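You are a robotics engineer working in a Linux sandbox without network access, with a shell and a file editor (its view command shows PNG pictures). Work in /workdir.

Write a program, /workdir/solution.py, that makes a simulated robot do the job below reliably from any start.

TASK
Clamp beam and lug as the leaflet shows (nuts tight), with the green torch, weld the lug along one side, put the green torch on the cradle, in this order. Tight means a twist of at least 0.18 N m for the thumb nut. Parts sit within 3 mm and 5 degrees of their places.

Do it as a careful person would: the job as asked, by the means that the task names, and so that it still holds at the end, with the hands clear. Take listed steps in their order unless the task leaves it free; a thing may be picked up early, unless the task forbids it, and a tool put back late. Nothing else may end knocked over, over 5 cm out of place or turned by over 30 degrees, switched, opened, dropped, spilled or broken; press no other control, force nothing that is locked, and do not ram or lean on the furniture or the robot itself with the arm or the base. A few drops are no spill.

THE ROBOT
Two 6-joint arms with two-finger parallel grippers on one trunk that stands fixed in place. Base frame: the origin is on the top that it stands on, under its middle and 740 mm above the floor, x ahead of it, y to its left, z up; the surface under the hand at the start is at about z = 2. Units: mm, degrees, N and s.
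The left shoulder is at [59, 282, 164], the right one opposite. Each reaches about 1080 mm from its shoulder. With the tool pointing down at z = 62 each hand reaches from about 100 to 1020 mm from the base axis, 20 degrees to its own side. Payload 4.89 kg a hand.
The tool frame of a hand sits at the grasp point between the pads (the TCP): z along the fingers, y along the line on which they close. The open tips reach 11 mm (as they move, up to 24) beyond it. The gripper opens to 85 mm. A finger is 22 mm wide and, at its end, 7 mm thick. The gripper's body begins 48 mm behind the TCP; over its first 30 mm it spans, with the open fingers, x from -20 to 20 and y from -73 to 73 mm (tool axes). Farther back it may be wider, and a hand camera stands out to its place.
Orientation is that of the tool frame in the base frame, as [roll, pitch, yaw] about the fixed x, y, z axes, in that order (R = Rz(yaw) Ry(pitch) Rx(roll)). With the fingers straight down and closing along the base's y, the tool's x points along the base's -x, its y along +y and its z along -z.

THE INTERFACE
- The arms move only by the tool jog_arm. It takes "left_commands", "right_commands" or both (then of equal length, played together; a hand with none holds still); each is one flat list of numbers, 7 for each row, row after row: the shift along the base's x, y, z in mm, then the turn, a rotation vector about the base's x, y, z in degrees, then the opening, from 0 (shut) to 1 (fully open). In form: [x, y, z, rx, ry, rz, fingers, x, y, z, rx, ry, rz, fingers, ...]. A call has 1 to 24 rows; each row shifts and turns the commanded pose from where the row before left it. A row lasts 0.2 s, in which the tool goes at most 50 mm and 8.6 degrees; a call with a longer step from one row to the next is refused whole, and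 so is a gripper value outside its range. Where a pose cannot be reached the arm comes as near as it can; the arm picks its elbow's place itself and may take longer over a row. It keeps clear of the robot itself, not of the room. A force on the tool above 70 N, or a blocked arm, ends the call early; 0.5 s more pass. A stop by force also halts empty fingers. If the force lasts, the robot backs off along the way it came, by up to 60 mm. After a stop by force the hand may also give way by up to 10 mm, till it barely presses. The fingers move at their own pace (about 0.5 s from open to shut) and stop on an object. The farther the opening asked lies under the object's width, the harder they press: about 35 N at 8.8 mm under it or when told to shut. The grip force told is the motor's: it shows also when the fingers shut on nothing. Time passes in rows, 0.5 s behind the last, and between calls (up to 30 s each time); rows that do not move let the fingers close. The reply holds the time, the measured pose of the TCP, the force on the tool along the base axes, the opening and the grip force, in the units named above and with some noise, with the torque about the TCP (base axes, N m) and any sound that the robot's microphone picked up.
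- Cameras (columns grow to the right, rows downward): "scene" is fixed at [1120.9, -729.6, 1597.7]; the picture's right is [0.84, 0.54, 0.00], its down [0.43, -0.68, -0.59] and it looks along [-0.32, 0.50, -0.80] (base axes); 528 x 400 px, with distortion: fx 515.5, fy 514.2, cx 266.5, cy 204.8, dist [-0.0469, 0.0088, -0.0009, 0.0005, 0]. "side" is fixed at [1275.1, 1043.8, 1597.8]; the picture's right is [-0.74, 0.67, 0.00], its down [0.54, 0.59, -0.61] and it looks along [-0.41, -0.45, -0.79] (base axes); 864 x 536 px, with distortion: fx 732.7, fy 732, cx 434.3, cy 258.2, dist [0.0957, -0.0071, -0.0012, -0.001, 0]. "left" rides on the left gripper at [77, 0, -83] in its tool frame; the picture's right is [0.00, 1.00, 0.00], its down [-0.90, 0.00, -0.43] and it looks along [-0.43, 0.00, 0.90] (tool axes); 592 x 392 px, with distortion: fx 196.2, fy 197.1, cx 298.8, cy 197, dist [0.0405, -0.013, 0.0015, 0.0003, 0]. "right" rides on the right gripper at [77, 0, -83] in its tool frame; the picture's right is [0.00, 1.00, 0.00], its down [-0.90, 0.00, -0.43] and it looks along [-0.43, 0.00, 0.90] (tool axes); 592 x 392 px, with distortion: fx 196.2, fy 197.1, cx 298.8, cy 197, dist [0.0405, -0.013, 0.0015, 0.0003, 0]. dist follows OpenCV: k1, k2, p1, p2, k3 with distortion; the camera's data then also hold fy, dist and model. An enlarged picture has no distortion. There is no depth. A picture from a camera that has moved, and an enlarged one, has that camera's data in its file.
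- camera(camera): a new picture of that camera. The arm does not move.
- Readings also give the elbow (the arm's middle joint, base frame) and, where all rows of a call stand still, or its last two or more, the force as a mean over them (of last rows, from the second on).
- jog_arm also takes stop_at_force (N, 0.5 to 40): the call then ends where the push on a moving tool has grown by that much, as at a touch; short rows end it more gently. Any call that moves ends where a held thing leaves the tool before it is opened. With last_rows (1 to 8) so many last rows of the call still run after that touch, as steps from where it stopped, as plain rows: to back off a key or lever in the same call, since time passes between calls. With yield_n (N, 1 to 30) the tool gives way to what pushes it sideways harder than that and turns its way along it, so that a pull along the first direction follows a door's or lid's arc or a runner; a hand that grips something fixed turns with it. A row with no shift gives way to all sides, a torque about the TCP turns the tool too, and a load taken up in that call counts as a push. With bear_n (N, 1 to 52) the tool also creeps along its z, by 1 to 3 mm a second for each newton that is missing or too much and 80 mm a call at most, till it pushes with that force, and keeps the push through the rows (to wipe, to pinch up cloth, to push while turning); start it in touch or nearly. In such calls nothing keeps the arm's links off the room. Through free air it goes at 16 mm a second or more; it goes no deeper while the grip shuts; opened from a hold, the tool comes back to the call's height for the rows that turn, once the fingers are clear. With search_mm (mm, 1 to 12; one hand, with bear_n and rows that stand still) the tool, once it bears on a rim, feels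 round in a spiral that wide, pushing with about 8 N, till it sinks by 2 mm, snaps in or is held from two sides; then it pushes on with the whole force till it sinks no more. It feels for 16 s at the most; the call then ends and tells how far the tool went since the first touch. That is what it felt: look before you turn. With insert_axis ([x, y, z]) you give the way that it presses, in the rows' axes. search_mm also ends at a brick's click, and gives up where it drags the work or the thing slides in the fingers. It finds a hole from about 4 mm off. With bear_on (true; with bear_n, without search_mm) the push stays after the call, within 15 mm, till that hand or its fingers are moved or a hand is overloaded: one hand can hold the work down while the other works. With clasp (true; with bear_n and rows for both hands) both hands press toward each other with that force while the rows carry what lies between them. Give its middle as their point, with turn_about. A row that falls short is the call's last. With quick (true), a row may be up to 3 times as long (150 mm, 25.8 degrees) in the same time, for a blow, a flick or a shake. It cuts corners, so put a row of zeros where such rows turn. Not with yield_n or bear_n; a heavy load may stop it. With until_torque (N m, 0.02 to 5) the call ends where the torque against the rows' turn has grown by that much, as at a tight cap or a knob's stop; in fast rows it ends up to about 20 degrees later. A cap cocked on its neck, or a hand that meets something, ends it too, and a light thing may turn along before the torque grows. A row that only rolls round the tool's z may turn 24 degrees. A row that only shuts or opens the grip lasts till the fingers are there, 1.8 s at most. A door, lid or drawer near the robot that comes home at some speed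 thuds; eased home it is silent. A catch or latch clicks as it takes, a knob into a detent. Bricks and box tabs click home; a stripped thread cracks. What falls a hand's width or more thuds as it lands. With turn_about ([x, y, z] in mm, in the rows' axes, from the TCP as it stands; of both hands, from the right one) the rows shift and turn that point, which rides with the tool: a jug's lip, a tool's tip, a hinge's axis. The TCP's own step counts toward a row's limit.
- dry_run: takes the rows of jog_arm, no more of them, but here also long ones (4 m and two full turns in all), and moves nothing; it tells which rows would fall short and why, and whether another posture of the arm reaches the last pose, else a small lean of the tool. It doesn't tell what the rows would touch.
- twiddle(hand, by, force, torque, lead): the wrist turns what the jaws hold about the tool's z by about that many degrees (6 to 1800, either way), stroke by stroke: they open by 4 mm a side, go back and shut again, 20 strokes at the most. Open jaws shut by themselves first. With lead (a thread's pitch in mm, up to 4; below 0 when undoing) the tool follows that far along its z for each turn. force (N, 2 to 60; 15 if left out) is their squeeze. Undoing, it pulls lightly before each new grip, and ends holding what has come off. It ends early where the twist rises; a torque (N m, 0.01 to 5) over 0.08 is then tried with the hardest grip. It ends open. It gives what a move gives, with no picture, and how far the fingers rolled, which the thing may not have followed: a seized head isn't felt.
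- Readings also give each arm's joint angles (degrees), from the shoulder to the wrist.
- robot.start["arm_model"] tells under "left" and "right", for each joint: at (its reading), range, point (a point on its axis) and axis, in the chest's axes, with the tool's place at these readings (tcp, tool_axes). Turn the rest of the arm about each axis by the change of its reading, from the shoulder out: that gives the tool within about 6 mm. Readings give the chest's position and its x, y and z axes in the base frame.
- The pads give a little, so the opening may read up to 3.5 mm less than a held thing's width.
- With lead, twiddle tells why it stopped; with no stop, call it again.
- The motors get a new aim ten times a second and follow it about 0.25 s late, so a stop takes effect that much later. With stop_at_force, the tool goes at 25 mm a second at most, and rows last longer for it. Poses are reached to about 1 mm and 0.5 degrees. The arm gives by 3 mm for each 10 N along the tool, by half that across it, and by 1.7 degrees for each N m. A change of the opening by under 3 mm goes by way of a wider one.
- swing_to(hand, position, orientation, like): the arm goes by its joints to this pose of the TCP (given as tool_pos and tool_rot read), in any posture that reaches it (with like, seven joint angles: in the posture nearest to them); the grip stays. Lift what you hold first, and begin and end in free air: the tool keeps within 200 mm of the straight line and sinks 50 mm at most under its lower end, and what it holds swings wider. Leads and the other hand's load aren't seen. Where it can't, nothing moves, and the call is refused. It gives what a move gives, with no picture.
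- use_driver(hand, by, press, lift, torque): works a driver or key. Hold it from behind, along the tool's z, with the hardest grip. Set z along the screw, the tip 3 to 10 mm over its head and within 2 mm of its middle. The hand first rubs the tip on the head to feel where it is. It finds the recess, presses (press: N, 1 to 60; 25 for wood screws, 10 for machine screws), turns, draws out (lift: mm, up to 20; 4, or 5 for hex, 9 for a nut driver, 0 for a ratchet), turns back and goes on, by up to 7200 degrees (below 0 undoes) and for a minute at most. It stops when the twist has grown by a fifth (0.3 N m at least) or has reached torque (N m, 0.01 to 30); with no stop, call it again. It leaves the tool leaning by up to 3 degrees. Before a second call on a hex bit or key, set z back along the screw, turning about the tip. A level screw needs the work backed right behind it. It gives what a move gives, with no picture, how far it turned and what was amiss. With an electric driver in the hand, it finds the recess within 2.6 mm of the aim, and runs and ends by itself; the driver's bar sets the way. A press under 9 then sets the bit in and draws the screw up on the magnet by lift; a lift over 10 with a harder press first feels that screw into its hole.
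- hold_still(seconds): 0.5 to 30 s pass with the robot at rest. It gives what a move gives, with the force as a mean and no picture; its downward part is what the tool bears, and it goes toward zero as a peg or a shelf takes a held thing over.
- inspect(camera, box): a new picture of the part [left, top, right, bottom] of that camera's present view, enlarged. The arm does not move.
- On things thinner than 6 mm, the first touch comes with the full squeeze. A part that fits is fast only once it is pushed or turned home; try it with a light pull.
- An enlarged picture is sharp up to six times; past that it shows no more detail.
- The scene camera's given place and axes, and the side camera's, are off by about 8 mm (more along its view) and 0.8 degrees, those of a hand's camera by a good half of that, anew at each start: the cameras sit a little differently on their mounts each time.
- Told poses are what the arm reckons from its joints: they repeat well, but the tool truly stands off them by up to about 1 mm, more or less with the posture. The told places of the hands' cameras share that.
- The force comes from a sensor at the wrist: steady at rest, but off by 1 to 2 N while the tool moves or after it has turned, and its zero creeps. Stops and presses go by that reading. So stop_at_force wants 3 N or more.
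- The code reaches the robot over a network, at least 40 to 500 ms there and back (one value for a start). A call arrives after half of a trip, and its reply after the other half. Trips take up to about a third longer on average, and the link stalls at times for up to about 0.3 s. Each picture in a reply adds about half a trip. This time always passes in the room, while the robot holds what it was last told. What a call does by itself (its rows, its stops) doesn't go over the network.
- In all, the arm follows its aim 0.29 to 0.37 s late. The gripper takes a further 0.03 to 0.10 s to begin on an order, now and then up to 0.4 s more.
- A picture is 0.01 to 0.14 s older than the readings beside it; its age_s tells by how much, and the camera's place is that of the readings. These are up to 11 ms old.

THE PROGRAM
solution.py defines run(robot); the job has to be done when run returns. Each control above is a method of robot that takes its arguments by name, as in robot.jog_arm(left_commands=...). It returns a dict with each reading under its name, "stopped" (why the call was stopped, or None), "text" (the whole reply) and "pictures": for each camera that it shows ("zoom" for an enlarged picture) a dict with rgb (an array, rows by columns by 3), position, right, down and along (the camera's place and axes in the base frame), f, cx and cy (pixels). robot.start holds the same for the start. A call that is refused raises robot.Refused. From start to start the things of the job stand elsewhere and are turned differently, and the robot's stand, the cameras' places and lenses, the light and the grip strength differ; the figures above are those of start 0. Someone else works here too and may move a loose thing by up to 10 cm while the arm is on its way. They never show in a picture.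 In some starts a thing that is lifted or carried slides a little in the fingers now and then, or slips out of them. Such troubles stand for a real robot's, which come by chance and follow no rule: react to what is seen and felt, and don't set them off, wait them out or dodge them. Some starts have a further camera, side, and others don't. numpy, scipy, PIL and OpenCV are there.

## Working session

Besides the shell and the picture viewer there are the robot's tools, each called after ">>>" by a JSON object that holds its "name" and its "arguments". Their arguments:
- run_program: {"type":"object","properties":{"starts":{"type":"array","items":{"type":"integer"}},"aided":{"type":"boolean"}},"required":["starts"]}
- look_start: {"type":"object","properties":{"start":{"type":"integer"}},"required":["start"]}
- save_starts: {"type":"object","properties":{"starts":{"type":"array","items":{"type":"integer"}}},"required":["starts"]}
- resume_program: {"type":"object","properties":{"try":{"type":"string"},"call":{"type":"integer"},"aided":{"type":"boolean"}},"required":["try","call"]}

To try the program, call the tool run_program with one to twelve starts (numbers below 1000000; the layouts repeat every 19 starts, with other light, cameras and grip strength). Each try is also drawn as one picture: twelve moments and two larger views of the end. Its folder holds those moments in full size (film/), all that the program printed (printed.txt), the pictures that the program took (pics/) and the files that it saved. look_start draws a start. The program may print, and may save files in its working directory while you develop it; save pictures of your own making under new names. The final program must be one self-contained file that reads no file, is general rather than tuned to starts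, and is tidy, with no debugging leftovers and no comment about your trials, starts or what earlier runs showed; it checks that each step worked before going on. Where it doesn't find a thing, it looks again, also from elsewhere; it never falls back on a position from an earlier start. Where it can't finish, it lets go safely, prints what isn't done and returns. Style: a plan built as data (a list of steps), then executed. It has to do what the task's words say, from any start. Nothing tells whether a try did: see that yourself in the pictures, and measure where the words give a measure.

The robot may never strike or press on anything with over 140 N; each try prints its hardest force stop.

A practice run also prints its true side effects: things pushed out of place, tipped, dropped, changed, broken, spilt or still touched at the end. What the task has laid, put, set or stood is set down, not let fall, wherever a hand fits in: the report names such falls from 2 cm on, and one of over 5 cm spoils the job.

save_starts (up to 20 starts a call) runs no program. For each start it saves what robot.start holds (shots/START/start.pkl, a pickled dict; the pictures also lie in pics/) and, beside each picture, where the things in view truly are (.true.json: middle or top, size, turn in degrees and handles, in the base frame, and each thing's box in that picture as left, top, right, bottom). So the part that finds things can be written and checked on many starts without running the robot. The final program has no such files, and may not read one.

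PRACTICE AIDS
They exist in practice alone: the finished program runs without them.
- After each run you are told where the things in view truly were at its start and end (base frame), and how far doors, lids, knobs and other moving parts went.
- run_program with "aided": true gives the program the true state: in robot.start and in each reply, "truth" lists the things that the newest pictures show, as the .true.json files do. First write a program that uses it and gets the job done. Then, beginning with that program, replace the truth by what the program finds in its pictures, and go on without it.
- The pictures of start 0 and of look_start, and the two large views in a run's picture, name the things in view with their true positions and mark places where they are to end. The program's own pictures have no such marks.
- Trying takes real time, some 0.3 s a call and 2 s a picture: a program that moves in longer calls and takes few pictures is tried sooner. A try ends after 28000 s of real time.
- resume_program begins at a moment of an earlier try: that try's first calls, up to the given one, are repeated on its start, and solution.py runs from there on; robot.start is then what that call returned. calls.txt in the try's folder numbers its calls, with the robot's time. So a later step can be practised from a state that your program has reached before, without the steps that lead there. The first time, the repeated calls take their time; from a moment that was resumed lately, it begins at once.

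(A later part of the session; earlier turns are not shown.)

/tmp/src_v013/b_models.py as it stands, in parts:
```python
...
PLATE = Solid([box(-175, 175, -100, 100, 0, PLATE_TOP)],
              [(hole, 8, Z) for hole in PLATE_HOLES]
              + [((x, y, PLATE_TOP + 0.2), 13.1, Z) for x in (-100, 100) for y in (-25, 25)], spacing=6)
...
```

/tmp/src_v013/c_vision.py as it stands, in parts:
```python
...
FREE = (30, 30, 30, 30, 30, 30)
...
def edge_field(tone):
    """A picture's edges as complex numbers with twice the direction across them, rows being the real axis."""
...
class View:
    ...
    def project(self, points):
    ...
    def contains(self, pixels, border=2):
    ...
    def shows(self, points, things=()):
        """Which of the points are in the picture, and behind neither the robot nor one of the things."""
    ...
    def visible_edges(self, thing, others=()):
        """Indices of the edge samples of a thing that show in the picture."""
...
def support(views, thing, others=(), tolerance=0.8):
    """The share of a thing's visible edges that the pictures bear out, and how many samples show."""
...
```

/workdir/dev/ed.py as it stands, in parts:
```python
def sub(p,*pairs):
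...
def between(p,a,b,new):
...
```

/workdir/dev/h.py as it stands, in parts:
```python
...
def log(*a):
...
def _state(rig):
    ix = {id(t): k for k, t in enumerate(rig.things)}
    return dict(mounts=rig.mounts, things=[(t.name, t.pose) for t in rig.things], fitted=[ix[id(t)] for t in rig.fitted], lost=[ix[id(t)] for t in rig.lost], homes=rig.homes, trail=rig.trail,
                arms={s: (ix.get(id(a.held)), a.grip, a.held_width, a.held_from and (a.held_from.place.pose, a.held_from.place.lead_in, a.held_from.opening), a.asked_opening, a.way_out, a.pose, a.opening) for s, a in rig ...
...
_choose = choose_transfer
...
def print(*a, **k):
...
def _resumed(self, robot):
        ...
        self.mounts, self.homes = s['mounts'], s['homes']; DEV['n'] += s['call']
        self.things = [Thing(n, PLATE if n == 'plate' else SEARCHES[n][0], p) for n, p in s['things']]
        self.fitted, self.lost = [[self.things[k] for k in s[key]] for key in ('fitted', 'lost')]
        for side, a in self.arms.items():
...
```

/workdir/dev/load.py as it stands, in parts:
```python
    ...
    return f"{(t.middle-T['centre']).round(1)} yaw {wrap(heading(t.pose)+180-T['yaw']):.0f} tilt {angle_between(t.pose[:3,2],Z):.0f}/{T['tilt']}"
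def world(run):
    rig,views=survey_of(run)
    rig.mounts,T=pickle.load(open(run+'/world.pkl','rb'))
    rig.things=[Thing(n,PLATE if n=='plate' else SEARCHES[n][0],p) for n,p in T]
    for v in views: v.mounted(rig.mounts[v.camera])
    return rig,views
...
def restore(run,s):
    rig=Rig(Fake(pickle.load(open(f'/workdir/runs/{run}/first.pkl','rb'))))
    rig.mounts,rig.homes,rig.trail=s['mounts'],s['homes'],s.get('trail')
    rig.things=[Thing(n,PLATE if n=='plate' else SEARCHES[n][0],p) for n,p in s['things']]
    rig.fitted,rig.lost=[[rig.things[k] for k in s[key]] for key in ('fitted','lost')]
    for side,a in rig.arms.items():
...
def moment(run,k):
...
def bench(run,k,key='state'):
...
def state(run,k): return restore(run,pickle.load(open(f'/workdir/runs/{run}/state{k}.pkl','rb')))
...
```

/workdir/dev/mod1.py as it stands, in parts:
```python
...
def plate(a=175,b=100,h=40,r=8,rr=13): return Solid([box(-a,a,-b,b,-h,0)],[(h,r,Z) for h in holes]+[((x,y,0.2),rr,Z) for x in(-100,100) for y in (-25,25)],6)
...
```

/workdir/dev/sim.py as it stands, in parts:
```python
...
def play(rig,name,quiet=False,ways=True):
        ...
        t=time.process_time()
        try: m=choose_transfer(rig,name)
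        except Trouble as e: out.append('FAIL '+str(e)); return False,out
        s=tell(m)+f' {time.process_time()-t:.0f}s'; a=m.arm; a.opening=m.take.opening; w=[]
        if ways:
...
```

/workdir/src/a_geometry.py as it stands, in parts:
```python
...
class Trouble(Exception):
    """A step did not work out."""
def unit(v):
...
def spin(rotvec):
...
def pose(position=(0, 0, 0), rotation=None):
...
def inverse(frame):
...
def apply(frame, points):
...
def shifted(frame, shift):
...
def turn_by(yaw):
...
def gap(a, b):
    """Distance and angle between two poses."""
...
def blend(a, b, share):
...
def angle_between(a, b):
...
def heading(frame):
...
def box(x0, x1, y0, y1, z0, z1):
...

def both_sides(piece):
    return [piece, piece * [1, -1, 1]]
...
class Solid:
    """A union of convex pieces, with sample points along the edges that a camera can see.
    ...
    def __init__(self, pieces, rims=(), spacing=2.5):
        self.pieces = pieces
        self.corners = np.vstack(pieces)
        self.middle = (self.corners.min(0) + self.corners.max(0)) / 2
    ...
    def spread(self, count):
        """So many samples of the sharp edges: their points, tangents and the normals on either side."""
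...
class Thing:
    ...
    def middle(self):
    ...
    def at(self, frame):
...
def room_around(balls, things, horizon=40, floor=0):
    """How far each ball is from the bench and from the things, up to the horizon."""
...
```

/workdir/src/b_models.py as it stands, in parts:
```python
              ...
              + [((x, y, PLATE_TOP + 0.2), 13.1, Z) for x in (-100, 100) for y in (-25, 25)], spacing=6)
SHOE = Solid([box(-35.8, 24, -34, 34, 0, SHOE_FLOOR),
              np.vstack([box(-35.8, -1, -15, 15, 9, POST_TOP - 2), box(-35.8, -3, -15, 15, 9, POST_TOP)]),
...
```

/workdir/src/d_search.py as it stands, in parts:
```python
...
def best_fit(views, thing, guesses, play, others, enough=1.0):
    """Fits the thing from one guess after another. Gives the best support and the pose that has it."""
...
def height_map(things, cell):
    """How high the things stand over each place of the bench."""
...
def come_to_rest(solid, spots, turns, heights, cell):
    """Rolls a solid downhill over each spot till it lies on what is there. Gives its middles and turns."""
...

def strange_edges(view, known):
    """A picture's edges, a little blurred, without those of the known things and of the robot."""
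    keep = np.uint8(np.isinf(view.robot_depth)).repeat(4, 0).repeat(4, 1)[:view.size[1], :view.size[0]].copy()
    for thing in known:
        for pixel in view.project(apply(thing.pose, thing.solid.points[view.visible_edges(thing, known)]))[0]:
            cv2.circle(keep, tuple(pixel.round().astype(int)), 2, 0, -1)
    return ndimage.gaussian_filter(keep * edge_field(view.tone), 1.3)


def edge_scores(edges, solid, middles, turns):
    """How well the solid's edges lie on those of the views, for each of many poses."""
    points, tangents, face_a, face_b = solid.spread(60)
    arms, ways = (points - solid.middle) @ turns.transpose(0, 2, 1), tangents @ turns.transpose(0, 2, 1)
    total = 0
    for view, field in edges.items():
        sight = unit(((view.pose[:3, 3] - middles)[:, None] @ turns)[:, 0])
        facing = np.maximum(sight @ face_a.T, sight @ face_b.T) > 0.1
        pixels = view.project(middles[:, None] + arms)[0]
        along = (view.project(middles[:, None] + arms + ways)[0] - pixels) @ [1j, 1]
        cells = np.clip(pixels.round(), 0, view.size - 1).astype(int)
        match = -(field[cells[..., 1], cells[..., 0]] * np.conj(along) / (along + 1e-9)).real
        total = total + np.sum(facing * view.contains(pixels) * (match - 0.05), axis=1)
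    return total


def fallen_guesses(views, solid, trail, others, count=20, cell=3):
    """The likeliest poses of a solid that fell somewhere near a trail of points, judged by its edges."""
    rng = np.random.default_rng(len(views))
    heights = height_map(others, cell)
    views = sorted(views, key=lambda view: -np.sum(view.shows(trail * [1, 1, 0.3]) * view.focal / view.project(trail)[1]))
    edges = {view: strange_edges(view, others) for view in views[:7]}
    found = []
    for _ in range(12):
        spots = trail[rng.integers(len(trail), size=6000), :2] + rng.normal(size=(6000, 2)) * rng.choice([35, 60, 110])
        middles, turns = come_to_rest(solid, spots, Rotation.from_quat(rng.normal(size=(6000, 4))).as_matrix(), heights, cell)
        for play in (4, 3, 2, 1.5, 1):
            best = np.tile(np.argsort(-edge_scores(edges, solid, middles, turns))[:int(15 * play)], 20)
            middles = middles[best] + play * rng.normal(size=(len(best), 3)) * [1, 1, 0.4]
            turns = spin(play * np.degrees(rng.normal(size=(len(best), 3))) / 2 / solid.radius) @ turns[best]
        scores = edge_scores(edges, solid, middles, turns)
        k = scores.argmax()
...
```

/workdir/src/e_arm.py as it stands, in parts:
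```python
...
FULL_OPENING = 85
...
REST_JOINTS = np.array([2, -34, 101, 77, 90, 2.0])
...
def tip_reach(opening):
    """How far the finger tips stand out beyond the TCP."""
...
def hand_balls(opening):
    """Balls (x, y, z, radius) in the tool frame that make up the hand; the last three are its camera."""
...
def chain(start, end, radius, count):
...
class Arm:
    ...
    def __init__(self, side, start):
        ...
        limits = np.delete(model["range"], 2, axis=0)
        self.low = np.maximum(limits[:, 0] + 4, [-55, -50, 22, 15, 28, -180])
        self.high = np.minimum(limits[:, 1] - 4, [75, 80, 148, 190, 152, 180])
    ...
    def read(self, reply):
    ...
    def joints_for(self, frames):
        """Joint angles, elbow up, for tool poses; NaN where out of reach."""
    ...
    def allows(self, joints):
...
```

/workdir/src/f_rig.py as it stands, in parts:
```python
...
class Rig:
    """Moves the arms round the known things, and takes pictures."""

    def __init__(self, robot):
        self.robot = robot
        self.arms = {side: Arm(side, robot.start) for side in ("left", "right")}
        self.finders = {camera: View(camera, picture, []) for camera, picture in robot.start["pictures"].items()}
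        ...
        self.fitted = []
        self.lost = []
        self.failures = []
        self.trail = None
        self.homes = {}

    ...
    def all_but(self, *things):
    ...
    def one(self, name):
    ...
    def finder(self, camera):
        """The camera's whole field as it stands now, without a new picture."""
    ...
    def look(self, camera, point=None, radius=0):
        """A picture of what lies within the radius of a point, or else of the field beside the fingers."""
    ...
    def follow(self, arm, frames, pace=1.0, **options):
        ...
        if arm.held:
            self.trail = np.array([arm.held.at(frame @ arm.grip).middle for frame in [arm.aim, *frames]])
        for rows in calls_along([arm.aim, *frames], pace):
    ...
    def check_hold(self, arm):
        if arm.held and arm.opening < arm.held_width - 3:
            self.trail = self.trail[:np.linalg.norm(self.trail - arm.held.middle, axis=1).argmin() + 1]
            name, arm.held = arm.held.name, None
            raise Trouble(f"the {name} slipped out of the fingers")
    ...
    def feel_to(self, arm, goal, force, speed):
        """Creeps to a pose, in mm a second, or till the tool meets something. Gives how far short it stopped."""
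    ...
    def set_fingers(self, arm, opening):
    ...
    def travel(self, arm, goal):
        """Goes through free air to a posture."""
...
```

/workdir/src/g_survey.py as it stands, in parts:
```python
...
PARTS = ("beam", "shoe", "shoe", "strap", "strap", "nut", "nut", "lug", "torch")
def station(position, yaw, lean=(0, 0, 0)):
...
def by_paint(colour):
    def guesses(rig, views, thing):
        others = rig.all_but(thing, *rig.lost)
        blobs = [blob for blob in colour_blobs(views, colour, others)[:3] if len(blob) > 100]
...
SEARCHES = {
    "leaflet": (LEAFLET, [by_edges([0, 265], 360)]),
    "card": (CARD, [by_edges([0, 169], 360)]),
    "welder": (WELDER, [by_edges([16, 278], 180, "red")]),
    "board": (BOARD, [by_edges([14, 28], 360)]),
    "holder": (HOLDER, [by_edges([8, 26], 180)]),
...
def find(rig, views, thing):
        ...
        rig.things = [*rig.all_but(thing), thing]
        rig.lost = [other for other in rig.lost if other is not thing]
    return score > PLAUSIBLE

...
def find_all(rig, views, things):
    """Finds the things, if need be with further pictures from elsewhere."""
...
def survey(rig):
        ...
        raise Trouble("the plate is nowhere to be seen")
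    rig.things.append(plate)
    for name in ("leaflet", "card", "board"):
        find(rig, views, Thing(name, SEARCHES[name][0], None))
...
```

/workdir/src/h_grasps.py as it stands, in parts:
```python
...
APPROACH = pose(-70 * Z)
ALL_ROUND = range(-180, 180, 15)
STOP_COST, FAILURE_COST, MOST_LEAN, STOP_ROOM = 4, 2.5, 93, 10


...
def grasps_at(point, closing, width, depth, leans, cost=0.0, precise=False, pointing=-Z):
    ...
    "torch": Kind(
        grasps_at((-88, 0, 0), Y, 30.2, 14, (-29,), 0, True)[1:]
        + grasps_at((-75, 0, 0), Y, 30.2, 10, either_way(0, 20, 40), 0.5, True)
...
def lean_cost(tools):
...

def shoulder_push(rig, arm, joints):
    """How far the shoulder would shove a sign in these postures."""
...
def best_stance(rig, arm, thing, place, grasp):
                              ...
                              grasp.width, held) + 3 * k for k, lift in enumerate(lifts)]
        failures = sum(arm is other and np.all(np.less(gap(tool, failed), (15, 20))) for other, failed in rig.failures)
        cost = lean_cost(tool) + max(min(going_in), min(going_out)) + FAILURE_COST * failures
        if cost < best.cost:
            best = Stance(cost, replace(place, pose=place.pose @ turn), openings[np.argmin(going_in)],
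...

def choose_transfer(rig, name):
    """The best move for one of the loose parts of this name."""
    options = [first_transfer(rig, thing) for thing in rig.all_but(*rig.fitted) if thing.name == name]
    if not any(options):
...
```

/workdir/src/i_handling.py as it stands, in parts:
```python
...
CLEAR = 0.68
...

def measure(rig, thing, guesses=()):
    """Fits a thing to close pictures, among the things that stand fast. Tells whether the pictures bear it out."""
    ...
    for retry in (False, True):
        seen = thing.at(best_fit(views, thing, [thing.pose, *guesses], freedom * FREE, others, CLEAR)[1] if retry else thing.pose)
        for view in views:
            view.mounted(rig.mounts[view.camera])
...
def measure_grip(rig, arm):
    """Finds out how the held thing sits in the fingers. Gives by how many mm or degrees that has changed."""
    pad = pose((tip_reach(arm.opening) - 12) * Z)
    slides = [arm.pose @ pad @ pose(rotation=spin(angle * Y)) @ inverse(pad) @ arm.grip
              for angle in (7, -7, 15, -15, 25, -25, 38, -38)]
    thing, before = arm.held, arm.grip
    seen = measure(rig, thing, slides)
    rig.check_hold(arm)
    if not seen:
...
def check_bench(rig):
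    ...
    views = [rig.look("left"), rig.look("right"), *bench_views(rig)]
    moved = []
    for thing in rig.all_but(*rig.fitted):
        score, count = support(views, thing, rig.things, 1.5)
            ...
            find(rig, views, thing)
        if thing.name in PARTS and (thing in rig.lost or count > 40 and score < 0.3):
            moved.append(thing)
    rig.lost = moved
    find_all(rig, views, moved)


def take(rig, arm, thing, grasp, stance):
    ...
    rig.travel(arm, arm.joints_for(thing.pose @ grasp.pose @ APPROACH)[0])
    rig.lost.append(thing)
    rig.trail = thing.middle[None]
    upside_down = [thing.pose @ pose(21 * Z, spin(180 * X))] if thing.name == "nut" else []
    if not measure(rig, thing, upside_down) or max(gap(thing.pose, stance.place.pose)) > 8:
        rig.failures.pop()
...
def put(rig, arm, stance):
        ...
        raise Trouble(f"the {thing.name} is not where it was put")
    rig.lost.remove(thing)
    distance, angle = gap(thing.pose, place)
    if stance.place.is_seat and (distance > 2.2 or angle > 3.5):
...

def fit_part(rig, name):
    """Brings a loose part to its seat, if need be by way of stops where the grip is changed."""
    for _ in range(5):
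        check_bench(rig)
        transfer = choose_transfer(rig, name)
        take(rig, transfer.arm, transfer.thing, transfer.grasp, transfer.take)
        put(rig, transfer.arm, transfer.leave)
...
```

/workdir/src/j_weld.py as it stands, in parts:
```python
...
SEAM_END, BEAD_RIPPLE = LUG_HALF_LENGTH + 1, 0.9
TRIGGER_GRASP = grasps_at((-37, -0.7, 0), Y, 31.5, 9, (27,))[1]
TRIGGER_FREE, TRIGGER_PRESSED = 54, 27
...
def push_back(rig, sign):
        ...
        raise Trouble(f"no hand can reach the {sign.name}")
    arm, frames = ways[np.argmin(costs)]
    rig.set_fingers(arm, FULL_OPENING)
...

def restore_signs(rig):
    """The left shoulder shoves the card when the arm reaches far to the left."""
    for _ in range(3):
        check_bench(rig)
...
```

```bash
cd /workdir && cat dev/ed.py && cp -r src /tmp/src_v014 && cat > /tmp/e1.py <<'E'
exec(open('/workdir/dev/ed.py').read())
sub('/workdir/src/a_geometry.py',('''def both_sides(piece):''','''def cord(points, radius):
    knots = [np.add(point, box(*[-radius, radius] * 3)) for point in points]
    return [np.vstack(pair) for pair in zip(knots, knots[1:])]


def both_sides(piece):'''))
sub('/workdir/src/b_models.py',('''SHOE = Solid(''','''FEET_AND_EARTH_LEAD = Solid(
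    [box(175, 198, 58, 92, 0, 8), box(-198, -175, 58, 92, 0, 8), box(92.5, 107.5, 100, 122, 6, 23),
     *cord([(100, 122, 14), (103, 144, 12), (125, 160, 5), (190, 172, 5), (290, 178, 5), (470, 167, 5)], 4.5)], spacing=8)
SHOE = Solid('''))
sub('/workdir/src/e_arm.py',('[-55, -50, 22, 15, 28, -180]','[-55, -50, 17, 15, 28, -180]'))
sub('/workdir/src/h_grasps.py',('(-29,), 0, True)[1:]','(-26,), 0, True)[1:]'))
sub('/workdir/src/j_weld.py',('9, (27,))[1]','9, (28,))[1]'))
sub('/workdir/src/g_survey.py',('''    rig.things.append(plate)
''','''    fittings = [Thing("earth lead", FEET_AND_EARTH_LEAD, plate.pose @ turn_by(yaw)) for yaw in (0, 180)]
    rig.things = [plate, max(fittings, key=lambda thing: support(views, thing, [plate], 2)[0])]
'''))
s=open('/workdir/src/d_search.py').read()
s=s[:s.index('def strange_edges')]+'''def strange_edges(view, known):
    """A picture's edges without those of the known things and of the robot."""
    keep = np.uint8(np.isinf(view.robot_depth)).repeat(4, 0).repeat(4, 1)[:view.size[1], :view.size[0]].copy()
    for thing in known:
        index = view.visible_edges(thing, known)
        points, ways = thing.solid.points[index], thing.solid.tangents[index] * thing.solid.spacing / 2
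        strokes = view.project(apply(thing.pose, np.stack([points - ways, points + ways], axis=1)))[0]
        cv2.polylines(keep, list(np.int32(strokes.round())), False, 0, 3)
    return keep * edge_field(view.tone)


def blurred(edges, pixels):
    wide = pixels * ndimage.gaussian_filter(edges, pixels)
    return wide / (np.abs(wide) + 0.5)


def edge_scores(edges, solid, middles, turns):
    """How well the solid's edges lie on those of the views, for each of many poses."""
    points, tangents, face_a, face_b = solid.spread(60)
    arms, ways = (points - solid.middle) @ turns.transpose(0, 2, 1), tangents @ turns.transpose(0, 2, 1)
    total = 0
    for view, field in edges.items():
        sight = unit(((view.pose[:3, 3] - middles)[:, None] @ turns)[:, 0])
        facing = np.maximum(sight @ face_a.T, sight @ face_b.T) > 0.1
        pixels = view.project(middles[:, None] + arms)[0]
        along = (view.project(middles[:, None] + arms + ways)[0] - pixels) @ [1j, 1]
        cells = np.clip(pixels.round(), 0, view.size - 1).astype(int)
        match = -(field[cells[..., 1], cells[..., 0]] * np.conj(along) / (along + 1e-9)).real
        total = total + np.sum(facing * view.contains(pixels) * (match - 0.1), axis=1)
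    return total


def likeliest(views, solid, middles, turns, others):
    """Sifts many poses of a solid by their edges, from coarse to fine, and shakes the good ones into place."""
    rng = np.random.default_rng(len(views))
    sharp = {view: strange_edges(view, others) for view in views}
    for blur, count in ((3.5, 300), (2, 80), (1, 12)):
        edges = {view: blurred(field, max(1, blur * view.focal / np.linalg.norm(middles.mean(0) - view.pose[:3, 3])))
                 for view, field in sharp.items()}
        scores = [edge_scores(edges, solid, middles[k:k + 5000], turns[k:k + 5000]) for k in range(0, len(turns), 5000)]
        best = np.argsort(-np.concatenate(scores))[:count]
        for play in blur * np.array([1, 0.8, 0.6, 0.4]):
            shakes = play * rng.normal(size=(len(best), 20, 6)) * np.linspace(0, 1.5, 20)[:, None]
            middles = (middles[best, None] + shakes[..., :3]).reshape(-1, 3)
            turns = spin(np.degrees(shakes[..., 3:].reshape(-1, 3)) * 1.5 / solid.radius) @ turns[best.repeat(20)]
            best = 20 * np.arange(len(best)) + edge_scores(edges, solid, middles, turns).reshape(-1, 20).argmax(1)
        middles, turns = middles[best], turns[best]
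    return [pose(middle - turn @ solid.middle, turn) for middle, turn in zip(middles, turns)]


def fallen_guesses(views, solid, trail, scatter, others, count=40000, cell=3):
    """The likeliest poses of a solid that fell, and came to rest so far from a trail of points."""
    rng = np.random.default_rng(len(views))
    spots = trail[rng.integers(len(trail), size=count), :2] + scatter * rng.normal(size=(count, 2))
    turns = Rotation.from_quat(rng.normal(size=(count, 4))).as_matrix()
    middles, turns = come_to_rest(solid, spots, turns, height_map(others, cell), cell)

    def worth(view):
        return np.sum(view.shows(middles[:200], others) * np.sqrt(view.focal / view.project(middles[:200])[1]))

    return likeliest(sorted(views, key=worth)[-6:], solid, middles, turns, others)


def slid_guesses(views, thing, pad, others, count=12000):
    """The likeliest poses of a thing that slid and turned between two pads, which close along their frame's y."""
    slides = np.random.default_rng(0).normal(size=(count, 3)) * [13, 20, 13]
    turns = spin(np.outer(slides[:, 1], pad[:3, 1]))
    middles = apply(pad, slides * [1, 0, 1]) + turns @ (thing.middle - pad[:3, 3])
    yield from likeliest(views, thing.solid, middles, turns @ thing.pose[:3, :3], others)
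'''
open('/workdir/src/d_search.py','w').write(s)
sub('/workdir/src/a_geometry.py',('''        self.pieces = pieces
''','''        self.pieces, self.spacing = pieces, spacing
'''))
E
python /tmp/e1.py && cat > /tmp/t1.py <<'E'
exec(open('/workdir/dev/load.py').read())
for k in (6,7):
    rig,views,t,d=moment('014_start49',k); arm=rig.arms['left']; t0=time.time()
    g=list(slid_guesses(views,t,arm.pose@pose((tip_reach(arm.opening)-12)*Z),rig.all_but(t)))
    s,p=best_fit(views,t,g,FREE,rig.all_but(t),CLEAR); print(s,p[:3,3]-t.pose[:3,3],gap(p,t.pose),time.time()-t0,[np.round(gap(x,p)).tolist() for x in g[:4]])
rig,views=bench('013_start50',17)
end=bench('013_start50',17,'end')[0]
t=rig.lost[0]; true=end.things[-1]
for trail,sc in ((true.middle+[30,30,0],35),(t.middle,100)):
    t0=time.time()
    g=fallen_guesses(views,t.solid,trail[None],sc,rig.all_but(t))
    print(time.time()-t0,[np.round(gap(x,true.pose)).tolist() for x in g])
for run in sorted(glob.glob('/workdir/runs/014*')):
    rig,views=bench(run.split('/')[-1],1,'end'); plate=rig.one('plate')
    print(run[-7:],len(views),[(round(heading(plate.pose@turn_by(y))),round(support(views,Thing('',FEET_AND_EARTH_LEAD,plate.pose@turn_by(y)),[plate],2)[0],2)) for y in (0,180)])
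E
python /tmp/t1.py
```

```text
def sub(p,*pairs):
    p='/workdir/'+p; s=open(p).read()
    for a,b in pairs:
        assert a in s,(p,a)
        s=s.replace(a,b)
    open(p,'w').write(s)
def between(p,a,b,new):
    p='/workdir/'+p; s=open(p).read()
    i=s.index(a); j=s.index(b,i+1) if b else len(s)
    open(p,'w').write(s[:i]+new+s[j:])
-29 | 27 | elb 47/38 65 hands 22 things 19 | elb 44/33 71 hands 22 things 18 | elb 40/28 77 hands 22 things 19 | [[-23.0, 86.0], [-23.0, 74.0]]
-26 | 30 | elb 51/43 67 hands 21 things 13 | elb 48/39 73 hands 21 things 11 | elb 44/34 79 hands 21 things 12 | [[-23.0, 88.0], [-23.0, 77.0]]
-24 | 32 | elb 54/46 68 hands 20 things 8 | elb 51/42 75 hands 20 things 6 | elb 47/38 80 hands 20 things 8 | [[-23.0, 90.0], [-23.0, 79.0]]
-22 | 34 | elb 56/48 70 hands 19 things 4 | elb 53/45 76 hands 19 things 1 | elb 50/41 81 hands 19 things 4 | [[-23.0, 92.0], [-23.0, 82.0]]
-20 | 36 | elb 59/51 71 hands 19 things 0 | elb 56/48 77 hands 19 things -4 | elb 53/44 83 hands 19 things -1 | [[-23.0, 93.0], [-23.0, 84.0]]
-29 | 27 | elb 55/46 40 hands 22 things 8 | elb 53/44 50 hands 22 things 18 | elb 50/41 58 hands 22 things 19 | [[-31.0, 80.0], [-31.0, 67.0]]
-26 | 30 | elb 58/50 43 hands 21 things 13 | elb 57/48 52 hands 21 things 11 | elb 54/46 60 hands 21 things 12 | [[-31.0, 83.0], [-31.0, 71.0]]
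-24 | 32 | elb 61/53 45 hands 20 things 8 | elb 59/51 54 hands 20 things 6 | elb 57/49 62 hands 20 things 8 | [[-31.0, 84.0], [-31.0, 73.0]]
-22 | 34 | elb 63/56 46 hands 19 things 4 | elb 61/54 55 hands 19 things 1 | elb 59/51 63 hands 19 things 4 | [[-31.0, 86.0], [-31.0, 76.0]]
-20 | 36 | elb 65/58 48 hands 19 things -0 | elb 64/56 57 hands 19 things -4 | elb 62/54 64 hands 19 things -1 | [[-31.0, 88.0], [-31.0, 78.0]]Traceback (most recent call last):
  File "/tmp/e1.py", line 2, in <module>
    sub('/workdir/src/a_geometry.py',('''def both_sides(piece):''','''def cord(points, radius):
    ~~~^^^^^^^^^^^^^^^^^^^^^^^^^^^^^^^^^^^^^^^^^^^^^^^^^^^^^^^^^^^^^^^^^^^^^^^^^^^^^^^^^^^^^^^^
        knots = [np.add(point, box(*[-radius, radius] * 3)) for point in points]
        ^^^^^^^^^^^^^^^^^^^^^^^^^^^^^^^^^^^^^^^^^^^^^^^^^^^^^^^^^^^^^^^^^^^^^^^^
    ...<2 lines>...
    
    
    def both_sides(piece):'''))
    ^^^^^^^^^^^^^^^^^^^^^^^^^^^
  File "<string>", line 2, in sub
FileNotFoundError: [Errno 2] No such file or directory: '/workdir//workdir/src/a_geometry.py'
```

```bash
cd /workdir && sed -i "s#sub('/workdir/#sub('#" /tmp/e1.py && python /tmp/e1.py && cat > /tmp/t1.py <<'E'
exec(open('/workdir/dev/load.py').read())
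for k in (6,7):
    rig,views,t,d=moment('014_start49',k); arm=rig.arms['left']; t0=time.time()
    g=list(slid_guesses(views,t,arm.pose@pose((tip_reach(arm.opening)-12)*Z),rig.all_but(t)))
    s,p=best_fit(views,t,g,FREE,rig.all_but(t),CLEAR); print(s,p[:3,3]-t.pose[:3,3],gap(p,t.pose),time.time()-t0,[np.round(gap(x,p)).tolist() for x in g[:4]])
rig,views=bench('013_start50',17)
end=bench('013_start50',17,'end')[0]
t=rig.lost[0]; true=end.things[-1]
for trail,sc in ((true.middle+[30,30,0],35),(t.middle,100)):
    t0=time.time()
    g=fallen_guesses(views,t.solid,trail[None],sc,rig.all_but(t))
    print(time.time()-t0,[np.round(gap(x,true.pose)).tolist() for x in g])
for run in sorted(glob.glob('/workdir/runs/014*')):
    rig,views=bench(run.split('/')[-1],1,'end'); plate=rig.one('plate')
    print(run[-7:],len(views),[(round(heading(plate.pose@turn_by(y))),round(float(support(views,Thing('',FEET_AND_EARTH_LEAD,plate.pose@turn_by(y)),[plate],2)[0]),2)) for y in (0,180)])
E
python /tmp/t1.py
```

```text
0.8216527 [ -0.04   1.48 -20.06] (np.float64(20.11270229759371), np.float64(0.44498221272053273)) 2.653416872024536 [[1.0, 1.0], [1.0, 1.0], [0.0, 0.0], [1.0, 1.0]]
0.8169178 [ -0.4    1.32 -19.91] (np.float64(19.961267128389068), np.float64(0.4257185526120602)) 2.448699712753296 [[1.0, 2.0], [0.0, 2.0], [1.0, 2.0], [0.0, 1.0]]
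9.872550249099731 [[1.0, 2.0], [2.0, 1.0], [2.0, 4.0], [2.0, 2.0], [1.0, 1.0], [2.0, 3.0], [2.0, 2.0], [3.0, 6.0], [3.0, 6.0], [2.0, 3.0], [1.0, 2.0], [4.0, 6.0]]
11.083182573318481 [[2.0, 3.0], [2.0, 1.0], [1.0, 5.0], [12.0, 92.0], [27.0, 164.0], [31.0, 25.0], [31.0, 175.0], [23.0, 171.0], [10.0, 84.0], [19.0, 149.0], [108.0, 92.0], [30.0, 117.0]]
start38 13 [(90, 0.51), (-90, 0.16)]
_start4 13 [(90, 0.54), (-90, 0.13)]
start40 13 [(90, 0.54), (-90, 0.14)]
start45 13 [(90, 0.47), (-90, 0.18)]
start46 13 [(90, 0.5), (-90, 0.17)]
start48 13 [(90, 0.55), (-90, 0.16)]
start49 13 [(90, 0.54), (-90, 0.2)]
start50 13 [(90, 0.49), (-90, 0.17)]
start53 13 [(90, 0.51), (-90, 0.15)]
start54 13 [(90, 0.54), (-90, 0.14)]
start55 13 [(90, 0.57), (-90, 0.14)]
start56 13 [(90, 0.54), (-90, 0.18)]
```

```bash
cd /workdir && cat > /tmp/e2.py <<'E'
exec(open('/workdir/dev/ed.py').read())
sub('src/f_rig.py',('''        self.lost = []
        self.failures = []
        self.trail = None
''','''        self.unsettled = {}
        self.failures = []
'''),('''    """Moves the arms round the known things, and takes pictures."""
''','''    """Moves the arms round the known things, and takes pictures.

    unsettled maps each thing that is not known to be at rest to the trail of points along which it last went.
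    """
'''),
('self.trail = np.array([arm.held','self.unsettled[arm.held] = np.array([arm.held'),
('''            self.trail = self.trail[:np.linalg.norm(self.trail - arm.held.middle, axis=1).argmin() + 1]
''','''            trail = self.unsettled[arm.held]
            self.unsettled[arm.held] = trail[:np.linalg.norm(trail - arm.held.middle, axis=1).argmin() + 1]
'''))
sub('src/g_survey.py',('*rig.lost','*rig.unsettled'),
('''    return fallen_guesses(views, thing.solid, rig.trail, rig.all_but(thing, *rig.unsettled)) if thing in rig.lost else []
''','''    for scatter in (30, 60, 110) if thing in rig.unsettled else ():
        yield from fallen_guesses(views, thing.solid, rig.unsettled[thing], scatter, rig.all_but(*rig.unsettled))
'''),
('''        rig.lost = [other for other in rig.lost if other is not thing]
''','''        rig.unsettled.pop(thing, None)
'''))
sub('src/i_handling.py',
('def measure(rig, thing, guesses=()):','def measure(rig, thing, guess=lambda views: ()):'),
('''        seen = thing.at(best_fit(views, thing, [thing.pose, *guesses], freedom * FREE, others, CLEAR)[1] if retry else thing.pose)
''','''        seen = thing.at(thing.pose)
        if retry:
            guesses = itertools.chain([thing.pose], guess(views))
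            seen.pose = best_fit(views, thing, guesses, freedom * FREE, others, CLEAR)[1]
'''),
('''    pad = pose((tip_reach(arm.opening) - 12) * Z)
    slides = [arm.pose @ pad @ pose(rotation=spin(angle * Y)) @ inverse(pad) @ arm.grip
              for angle in (7, -7, 15, -15, 25, -25, 38, -38)]
    thing, before = arm.held, arm.grip
    seen = measure(rig, thing, slides)
''','''    thing, before = arm.held, arm.grip
    seen = measure(rig, thing, lambda views: slid_guesses(views, thing, arm.pose, rig.all_but(thing)))
'''),
('''    moved = []
''',''),
('''        if thing.name in PARTS and (thing in rig.lost or count > 40 and score < 0.3):
            moved.append(thing)
    rig.lost = moved
    find_all(rig, views, moved)
''','''        if thing.name in PARTS and count > 40 and score < 0.3:
            rig.unsettled.setdefault(thing, thing.middle[None])
    for thing, trail in rig.unsettled.items():
        below = trail[:1] * [1, 1, 0.5]
        views += [rig.look(camera, below[0], thing.solid.radius + 90)
                  for camera in rig.finders if rig.finder(camera).shows(below).all()]
    find_all(rig, views, list(rig.unsettled))
'''),
('''    rig.lost.append(thing)
    rig.trail = thing.middle[None]
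''','''    rig.unsettled[thing] = thing.middle[None]
'''),
('measure(rig, thing, upside_down)','measure(rig, thing, lambda views: upside_down)'),
('    rig.lost.remove(thing)\n','    del rig.unsettled[thing]\n'),
('''def fit_part(rig, name):
    """Brings a loose part to its seat, if need be by way of stops where the grip is changed."""
    for _ in range(5):
        check_bench(rig)
        transfer = choose_transfer(rig, name)
''','''def push(rig, arm, frames, opening):
    """Slides a thing with the finger tips. The poses are: above, before it, touching, at the end, off it, above."""
    rig.set_fingers(arm, opening)
    rig.failures.append((arm, frames[2]))
    rig.travel(arm, arm.joints_for(frames[0])[0])
    arm.way_out = frames[:1]
    if rig.feel_to(arm, frames[1], 8, 20) < 3:
        for frame in frames[2:4]:
            rig.feel_to(arm, frame, 12, 18)
        arm.way_out = [arm.pose @ inverse(frames[3]) @ frame for frame in frames[4:]]
    withdraw(rig, arm)


def fit_part(rig, name):
    """Brings a loose part to its seat. If need be it is first shoved clear, or put down for a change of grip."""
    for _ in range(6):
        check_bench(rig)
        loose = [thing for thing in rig.all_but(*rig.fitted) if thing.name == name]
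        transfer = choose_transfer(rig, loose)
        if not transfer:
            arm, frames = choose_shove(rig, loose[0])
            rig.unsettled[loose[0]] = loose[0].middle[None]
            push(rig, arm, frames, SHOVING_OPENING)
            continue
'''))
between('src/h_grasps.py','def choose_transfer',None,'''def choose_transfer(rig, things):
    options = [first_transfer(rig, thing) for thing in things]
    return min(filter(None, options), key=lambda option: option.cost, default=None)


def shoving_ways(thing, yaw, length):
    """The ways in which nearly shut fingers could slide a thing so far in one direction."""
    way, balls = spin(yaw * Z) @ X, hand_balls(SHOVING_OPENING)
    base = apply(thing.pose, thing.solid.corners)[:, 2].min()
    backs = np.arange(thing.solid.radius + 110, 0, -1)
    leans = [0 * X] + [lean * spin(side * Z) @ way for lean in (18, 32) for side in range(0, 360, 45)]
    for roll, lean in itertools.product(range(0, 360, 90), leans):
        tool = station(thing.middle, yaw + roll, lean) @ pose(-tip_reach(SHOVING_OPENING) * Z)
        tool = shifted(tool, (base + 3.5 - np.min(apply(tool, balls[:, :3])[:, 2] - balls[:, 3])) * Z)
        nearing = np.column_stack([apply(tool, balls[:, :3]), balls[:, 3]]) - backs[:, None, None] * np.append(way, 0)
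        touches = np.argwhere(room_around(nearing, [thing], 1, -np.inf) < 0)
        if len(touches) and nearing[(*touches[0], 2)] < base + 25:
            touch = shifted(tool, -backs[touches[0, 0]] * way)
            frames = [shifted(touch, along * way) for along in (-6, 0, length, length - 4)]
            yield [frames[0] @ APPROACH, *frames, frames[-1] @ APPROACH]


def choose_shove(rig, thing):
    """The arm and the way for a shove that leaves a hemmed-in part where it is easiest to take."""
    options, lying = [], thing.pose
    outline = np.pad(apply(lying, thing.solid.points) + 3 * Z, ((0, 0), (0, 1)))
    for yaw, length in itertools.product(range(0, 360, 30), (22, 45)):
        shift = length * spin(yaw * Z) @ X
        room = room_around(outline + np.linspace(0, 1, 7)[:, None, None] * np.append(shift, 0), rig.all_but(thing)).min(1)
        if room.min() < min(room[0], 1) - 1 or room[-1] > 5 or thing.middle[0] + shift[0] > max(thing.middle[0], BENCH_RIM):
            continue
        ways = [(arm, frames) for frames in shoving_ways(thing, yaw, length) for arm in rig.arms.values()]
        costs = [way_cost(rig, arm, None, frames[:2], SHOVING_OPENING) + way_cost(rig, arm, thing, frames, SHOVING_OPENING)
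                 + lean_cost(frames[0]) + failure_cost(rig, arm, frames[2]) for arm, frames in ways]
        if min(costs, default=np.inf) < np.inf:
            thing.pose = shifted(lying, shift)
            transfer = first_transfer(rig, thing)
            thing.pose = lying
            options.append((min(costs) + (transfer.cost if transfer else 40), *ways[np.argmin(costs)]))
    if not options:
        raise Trouble(f"no hand can get at the {thing.name} as it lies")
    return min(options, key=lambda option: option[0])[1:]
''')
sub('src/h_grasps.py',('''        failures = sum(arm is other and np.all(np.less(gap(tool, failed), (15, 20))) for other, failed in rig.failures)
        cost = lean_cost(tool) + max(min(going_in), min(going_out)) + FAILURE_COST * failures
''','''        cost = lean_cost(tool) + max(min(going_in), min(going_out)) + failure_cost(rig, arm, tool)
'''),('''def shoulder_push(''','''def failure_cost(rig, arm, tool):
    """A pose is shunned where something went wrong before, most of all with the same arm, turned the same way."""
    gaps = [(*gap(tool, failed), arm is other) for other, failed in rig.failures]
    return sum(FAILURE_COST * (1 if same and angle < 20 else 0.6) for distance, angle, same in gaps if distance < 18)


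def shoulder_push('''),('''STOP_COST, FAILURE_COST, MOST_LEAN, STOP_ROOM = 4, 2.5, 93, 10
''','''STOP_COST, FAILURE_COST, MOST_LEAN, STOP_ROOM = 4, 3, 93, 10
SHOVING_OPENING, BENCH_RIM = 6, 690
'''))
between('src/j_weld.py','    arm, frames = ways[np.argmin(costs)]','\n\ndef restore_signs','''    push(rig, *ways[np.argmin(costs)], FULL_OPENING)
''')
sub('dev/h.py',("lost=[ix[id(t)] for t in rig.lost], homes=rig.homes, trail=rig.trail,","unsettled={ix[id(t)]: v for t, v in rig.unsettled.items()}, homes=rig.homes,"),
('''def choose_transfer(rig, name):
    t = time.process_time(); m = _choose(rig, name)
''','''def choose_transfer(rig, things):
    t = time.process_time(); m = _choose(rig, things); name = things[0].name
    if not m: return log(f" PLAN {name} SHOVE", things[0].middle.round())
'''),
("self.things = [Thing(n, PLATE if n == 'plate' else SEARCHES[n][0], p) for n, p in s['things']]","self.things = [Thing(n, {'plate': PLATE, 'earth lead': FEET_AND_EARTH_LEAD}.get(n) or SEARCHES[n][0], p) for n, p in s['things']]"),
("self.fitted, self.lost = [[self.things[k] for k in s[key]] for key in ('fitted', 'lost')]","self.fitted = [self.things[k] for k in s['fitted']]; self.unsettled = {self.things[k]: v for k, v in s.get('unsettled', {}).items()}"))
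sub('dev/load.py',("rig.mounts,rig.homes,rig.trail=s['mounts'],s['homes'],s.get('trail')","rig.mounts,rig.homes=s['mounts'],s['homes']"),
("    rig.things=[Thing(n,PLATE if n=='plate' else SEARCHES[n][0],p) for n,p in s['things']]","    rig.things=[Thing(n,{'plate': PLATE, 'earth lead': FEET_AND_EARTH_LEAD}.get(n) or SEARCHES[n][0],p) for n,p in s['things']]; add_lead(rig)"),
("for n,p in T]\n","for n,p in T]; add_lead(rig)\n"),
("def world(run):","def add_lead(rig):\n    if rig.things and not any(t.name=='earth lead' for t in rig.things): rig.things.append(Thing('earth lead',FEET_AND_EARTH_LEAD,pose(rig.one('plate').pose[:3,3])@turn_by(90)))\ndef world(run):"),
("rig.fitted,rig.lost=[[rig.things[k] for k in s[key]] for key in ('fitted','lost')]","rig.fitted=[rig.things[k] for k in s['fitted']]; rig.unsettled={rig.things[k]:v for k,v in s.get('unsettled',{}).items()}"))
sub('dev/sim.py',('''        try: m=choose_transfer(rig,name)
        except Trouble as e: out.append('FAIL '+str(e)); return False,out
''','''        loose=[x for x in rig.all_but(*rig.fitted) if x.name==name]; m=choose_transfer(rig,loose)
        if not m:
            try: a,fr=choose_shove(rig,loose[0])
            except Trouble as e: out.append('FAIL '+str(e)); return False,out
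            sh=fr[3][:3,3]-fr[2][:3,3]; loose[0].pose=shifted(loose[0].pose,sh)
            out.append(f'SHOVE {a.side} {sh.round()} lean {angle_between(fr[0][:3,2],-Z):.0f} room {rig.room(a,a.joints_for(fr),6,None,rig.all_but(loose[0]),REST_JOINTS).min(1).round()} {time.process_time()-t:.0f}s'); continue
'''))
E
python /tmp/e2.py && grep -n 'lost\|\.trail' src/*.py; cat > /tmp/t1.py <<'E'
exec(open('/workdir/dev/sim.py').read().split("if __name__")[0])
print(*play(state('014_start55',7),'nut')[1],sep='\n')
print(*play(state('014_start45',7),'nut')[1],sep='\n')
rig=state('014_start46',4)
print(*play(rig,'strap')[1],sep='\n')
print(*play(rig,'strap')[1],sep='\n')
E
python /tmp/t1.py
```

```text
FAIL no hand can get at the nut as it lies
nut [461. 479.] l w29 STOP to [661. 370.   9.] dn[-0. -0. -1.] cost 11.1 (4.6 1.5) lean 35 35 6s 3 3 2
nut [661. 370.] l w29  to [491. 320. 156.] dn[-0. -0. -1.] cost 0.5 (0.5 0.0) lean 0 0 1s 2 2 2
strap [302. 342.] l w22 STOP to [660. 250.  24.] dn[ 0.2  0.  -1. ] cost 5.8 (0.4 0.2) lean 20 20 2s 3 4 2
strap [660. 250.] l w41  to [490. 171. 151.] dn[-0.  0. -1.] cost 0.4 (0.0 0.3) lean 0 10 1s 2 3 2
strap [ 563. -201.] l w8 STOP to [660.  80.  17.] dn[ 0.1 -1.   0.1] cost 12.8 (0.2 0.0) lean 13 6 1s 2 2 2
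strap [660.  80.] l w37 STOP to [660.  80.  24.] dn[ 0.2 -0.  -1. ] cost 8.1 (1.4 1.1) lean 49 46 1s 2 3 2
strap [660.  80.] l w41  to [490. 329. 151.] dn[ 0. -0. -1.] cost 0.6 (0.0 0.5) lean 0 10 1s 2 3 2
```

```bash
cd /workdir && cat > /tmp/t1.py <<'E'
exec(open('/workdir/dev/sim.py').read().split("if __name__")[0])
rig=state('014_start55',7)
thing=[t for t in rig.all_but(*rig.fitted) if t.name=='nut'][0]
lying=thing.pose
outline = np.pad(apply(lying, thing.solid.points) + 3 * Z, ((0, 0), (0, 1)))
for yaw in range(0,360,30):
    length=22
    shift = length * spin(yaw * Z) @ X
    room = room_around(outline + np.linspace(0, 1, 7)[:, None, None] * np.append(shift, 0), rig.all_but(thing)).min(1)
    ways=list(shoving_ways(thing,yaw,length)); out=[]
    for fr in ways:
        for a in rig.arms.values():
            j=a.joints_for(fr)
            if a.allows(j).all():
                r=rig.room(a,j,6,None,rig.all_but(thing),REST_JOINTS)
                if r[0].min()>2: out.append((round(float(r[1].min()),1),a.side[0],r[1].round().tolist(),fr[0][:2,2].round(2).tolist()))
    print(yaw,room.round(1)[[0,3,6]],len(ways),sorted(out)[-1:])
E
python /tmp/t1.py
```

```text
0 [3. 3. 3.] 68 [(-3.6, 'l', [26.0, -0.0, -1.0, -4.0, -2.0, 10.0], [-0.0, -0.31])]
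30 [3. 3. 3.] 68 [(-6.4, 'l', [20.0, -5.0, -5.0, -6.0, -6.0, 9.0], [0.08, 0.3])]
60 [3. 3. 3.] 68 [(-10.9, 'l', [17.0, -7.0, -10.0, -8.0, -11.0, 10.0], [0.15, 0.27])]
90 [3. 3. 3.] 68 [(-12.4, 'l', [-3.0, -10.0, -10.0, -12.0, -10.0, -1.0], [-0.22, -0.22])]
120 [3. 3. 3.] 68 [(-10.5, 'l', [1.0, -10.0, -8.0, -10.0, -10.0, -3.0], [-0.27, -0.15])]
150 [3. 3. 3.] 68 [(-9.8, 'l', [-4.0, -10.0, -7.0, -10.0, -7.0, 0.0], [0.08, -0.3])]
180 [3. 3. 3.] 68 [(-7.3, 'l', [9.0, -6.0, -4.0, -7.0, -5.0, -0.0], [-0.22, 0.22])]
210 [3. 3. 3.] 68 [(-5.9, 'l', [12.0, -2.0, -2.0, -6.0, -5.0, 11.0], [0.15, -0.27])]
240 [3. 3. 3.] 68 [(-10.7, 'l', [6.0, -6.0, -4.0, -8.0, -11.0, -4.0], [0.0, 0.0])]
270 [3. 3. 3.] 68 [(-7.2, 'l', [33.0, 3.0, 3.0, -7.0, -4.0, 15.0], [0.22, -0.22])]
300 [3. 3. 3.] 68 [(-4.8, 'l', [40.0, 3.0, 3.0, -5.0, -1.0, 17.0], [0.15, -0.27])]
330 [3. 3. 3.] 68 [(-7.1, 'l', [24.0, -5.0, -7.0, -3.0, -5.0, 2.0], [-0.15, -0.27])]
```

```bash
cd /workdir && sed -i 's/for lean in (18, 32) for side in range(0, 360, 45)/for lean in (20, 35, 48, 60) for side in range(0, 360, 30)/' src/h_grasps.py && time python /tmp/t1.py && cat > /tmp/t2.py <<'E'
exec(open('/workdir/dev/load.py').read())
rig=state('014_start55',7)
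nut=[t for t in rig.all_but(*rig.fitted) if t.name=='nut'][0]
arm=rig.arms['left']
for lean in (25,35,45,55,65):
  for turn in range(0,360,10):
    for gr in grasps_at((0,0,12),Y,29,0,(lean,)):
        tool=nut.pose@turn_by(turn)@gr.pose
        j=arm.joints_for([tool,blend(tool,tool@APPROACH,0.3),tool@APPROACH])
        b=arm.balls(j,39)[:,5:] if np.isfinite(j).all() else None
        if b is None: continue
        hand=min((round(float(room_around(b[:,30:],[t]).min()),1),t.name) for t in rig.all_but(nut))
        links=min((round(float(room_around(b[:,:30],[t]).min()),1),t.name) for t in rig.all_but(nut))
        if hand[0]>0: print(lean,turn,tool[:2,2].round(2),arm.allows(j).all(),j[0].round(),hand,links)
E
python /tmp/t2.py
```

```text
0 [3. 3. 3.] 172 [(-1.0, 'l', [30.0, 3.0, 3.0, -1.0, 3.0, 17.0], [-0.43, -0.75])]
30 [3. 3. 3.] 176 [(-5.8, 'l', [8.0, -3.0, -4.0, -5.0, -6.0, 10.0], [-0.29, -0.5])]
60 [3. 3. 3.] 174 [(-9.0, 'l', [4.0, -3.0, -5.0, -8.0, -9.0, 14.0], [-0.29, 0.5])]
90 [3. 3. 3.] 172 [(-9.9, 'l', [29.0, -1.0, -5.0, -7.0, -10.0, 7.0], [-0.5, 0.29])]
120 [3. 3. 3.] 176 [(-3.7, 'l', [9.0, 3.0, 3.0, -4.0, -1.0, 14.0], [-0.75, 0.43])]
150 [3. 3. 3.] 174 [(-2.7, 'l', [1.0, 3.0, 3.0, -2.0, 0.0, -3.0], [-0.37, 0.64])]
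180 [3. 3. 3.] 172 [(-7.8, 'l', [6.0, 3.0, 3.0, -8.0, -5.0, 3.0], [-0.37, 0.64])]
210 [3. 3. 3.] 176 [(-2.3, 'l', [24.0, 2.0, 2.0, -2.0, -2.0, 3.0], [-0.37, 0.64])]
240 [3. 3. 3.] 174 [(-1.0, 'l', [18.0, 3.0, 3.0, -1.0, 1.0, 15.0], [-0.43, -0.75])]
270 [3. 3. 3.] 172 [(-5.6, 'l', [29.0, 3.0, 1.0, -6.0, -5.0, 13.0], [-0.43, -0.75])]
300 [3. 3. 3.] 176 [(-0.6, 'l', [38.0, 3.0, 3.0, -1.0, 3.0, 17.0], [-0.43, -0.75])]
330 [3. 3. 3.] 174 [(3.5, 'l', [38.0, 3.0, 3.0, 3.0, 3.0, 23.0], [-0.43, -0.75])]
25 80 [ 0.1  -0.41] True [-45.   8. 134. 128.  69.  56.] (3.2, 'torch') (-9.0, 'welder')
25 80 [ 0.1  -0.41] True [ -45.    8.  134.  128.   69. -124.] (3.2, 'torch') (-9.0, 'welder')
25 180 [0.39 0.17] False [-33.   8. 154. 187.  86. 171.] (0.8, 'torch') (40.0, 'beam')
25 180 [0.39 0.17] False [-33.   8. 154. 187.  86.  -9.] (0.8, 'torch') (40.0, 'beam')
25 190 [0.35 0.23] False [ -29.    9.  153.  187.   92. -176.] (1.5, 'lug') (40.0, 'beam')
25 200 [0.31 0.29] False [ -25.   10.  151.  185.   98. -163.] (3.5, 'lug') (40.0, 'beam')
25 210 [0.25 0.34] False [ -22.   10.  149.  181.  103. -151.] (1.6, 'lug') (40.0, 'beam')
25 210 [0.25 0.34] False [-22.  10. 149. 181. 103.  29.] (1.6, 'lug') (40.0, 'beam')
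35 80 [ 0.13 -0.56] True [-50.  11. 132. 120.  62.  48.] (5.2, 'torch') (-37.3, 'welder')
35 80 [ 0.13 -0.56] True [ -50.   11.  132.  120.   62. -132.] (5.2, 'torch') (-37.3, 'welder')
35 90 [ 0.23 -0.53] False [-52.   9. 136. 127.  60.  57.] (1.8, 'torch') (-27.8, 'welder')
35 90 [ 0.23 -0.53] False [ -52.    9.  136.  127.   60. -123.] (1.8, 'torch') (-27.8, 'welder')
45 70 [ 0.04 -0.71] True [-51.  18. 124. 106.  61.  33.] (1.8, 'cradle') (-41.2, 'welder')
45 70 [ 0.04 -0.71] True [ -51.   18.  124.  106.   61. -147.] (1.8, 'cradle') (-41.2, 'welder')
45 80 [ 0.17 -0.69] False [-54.  15. 129. 112.  57.  40.] (5.2, 'torch') (-67.0, 'welder')
45 80 [ 0.17 -0.69] False [ -54.   15.  129.  112.   57. -140.] (5.2, 'torch') (-67.0, 'welder')
45 90 [ 0.28 -0.65] False [-57.  13. 135. 119.  54.  47.] (3.4, 'torch') (-55.2, 'welder')
45 90 [ 0.28 -0.65] False [ -57.   13.  135.  119.   54. -133.] (3.4, 'torch') (-55.2, 'welder')
45 100 [ 0.39 -0.59] False [-59.  10. 141. 128.  50.  56.] (0.7, 'torch') (-27.2, 'welder')
45 100 [ 0.39 -0.59] False [ -59.   10.  141.  128.   50. -124.] (0.7, 'torch') (-27.2, 'welder')
55 70 [ 0.05 -0.82] False [-53.  24. 120.  96.  58.  26.] (4.0, 'beam') (-37.7, 'welder')
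55 80 [ 0.19 -0.8 ] False [-57.  21. 126. 102.  53.  31.] (4.0, 'beam') (-76.7, 'welder')
55 90 [ 0.33 -0.75] False [-60.  18. 133. 110.  49.  38.] (3.6, 'torch') (-79.8, 'welder')
55 100 [ 0.45 -0.68] False [-63.  15. 139. 119.  45.  45.] (2.2, 'torch') (-52.8, 'welder')
65 60 [-0.1 -0.9] True [-51.  33. 109.  81.  61.  15.] (0.2, 'cradle') (5.8, 'welder')
65 70 [ 0.06 -0.9 ] False [-55.  30. 116.  86.  56.  19.] (2.8, 'beam') (-34.3, 'welder')
65 80 [ 0.21 -0.88] False [-59.  27. 122.  92.  50.  23.] (2.8, 'beam') (-83.2, 'welder')
65 90 [ 0.36 -0.83] False [-63.  24. 129.  99.  45.  27.] (2.8, 'beam') (-108.0, 'welder')
65 100 [ 0.5  -0.76] False [-66.  21. 137. 108.  40.  33.] (2.8, 'beam') (-87.6, 'welder')
real	0m11.481s
user	0m12.099s
sys	0m0.160s
```

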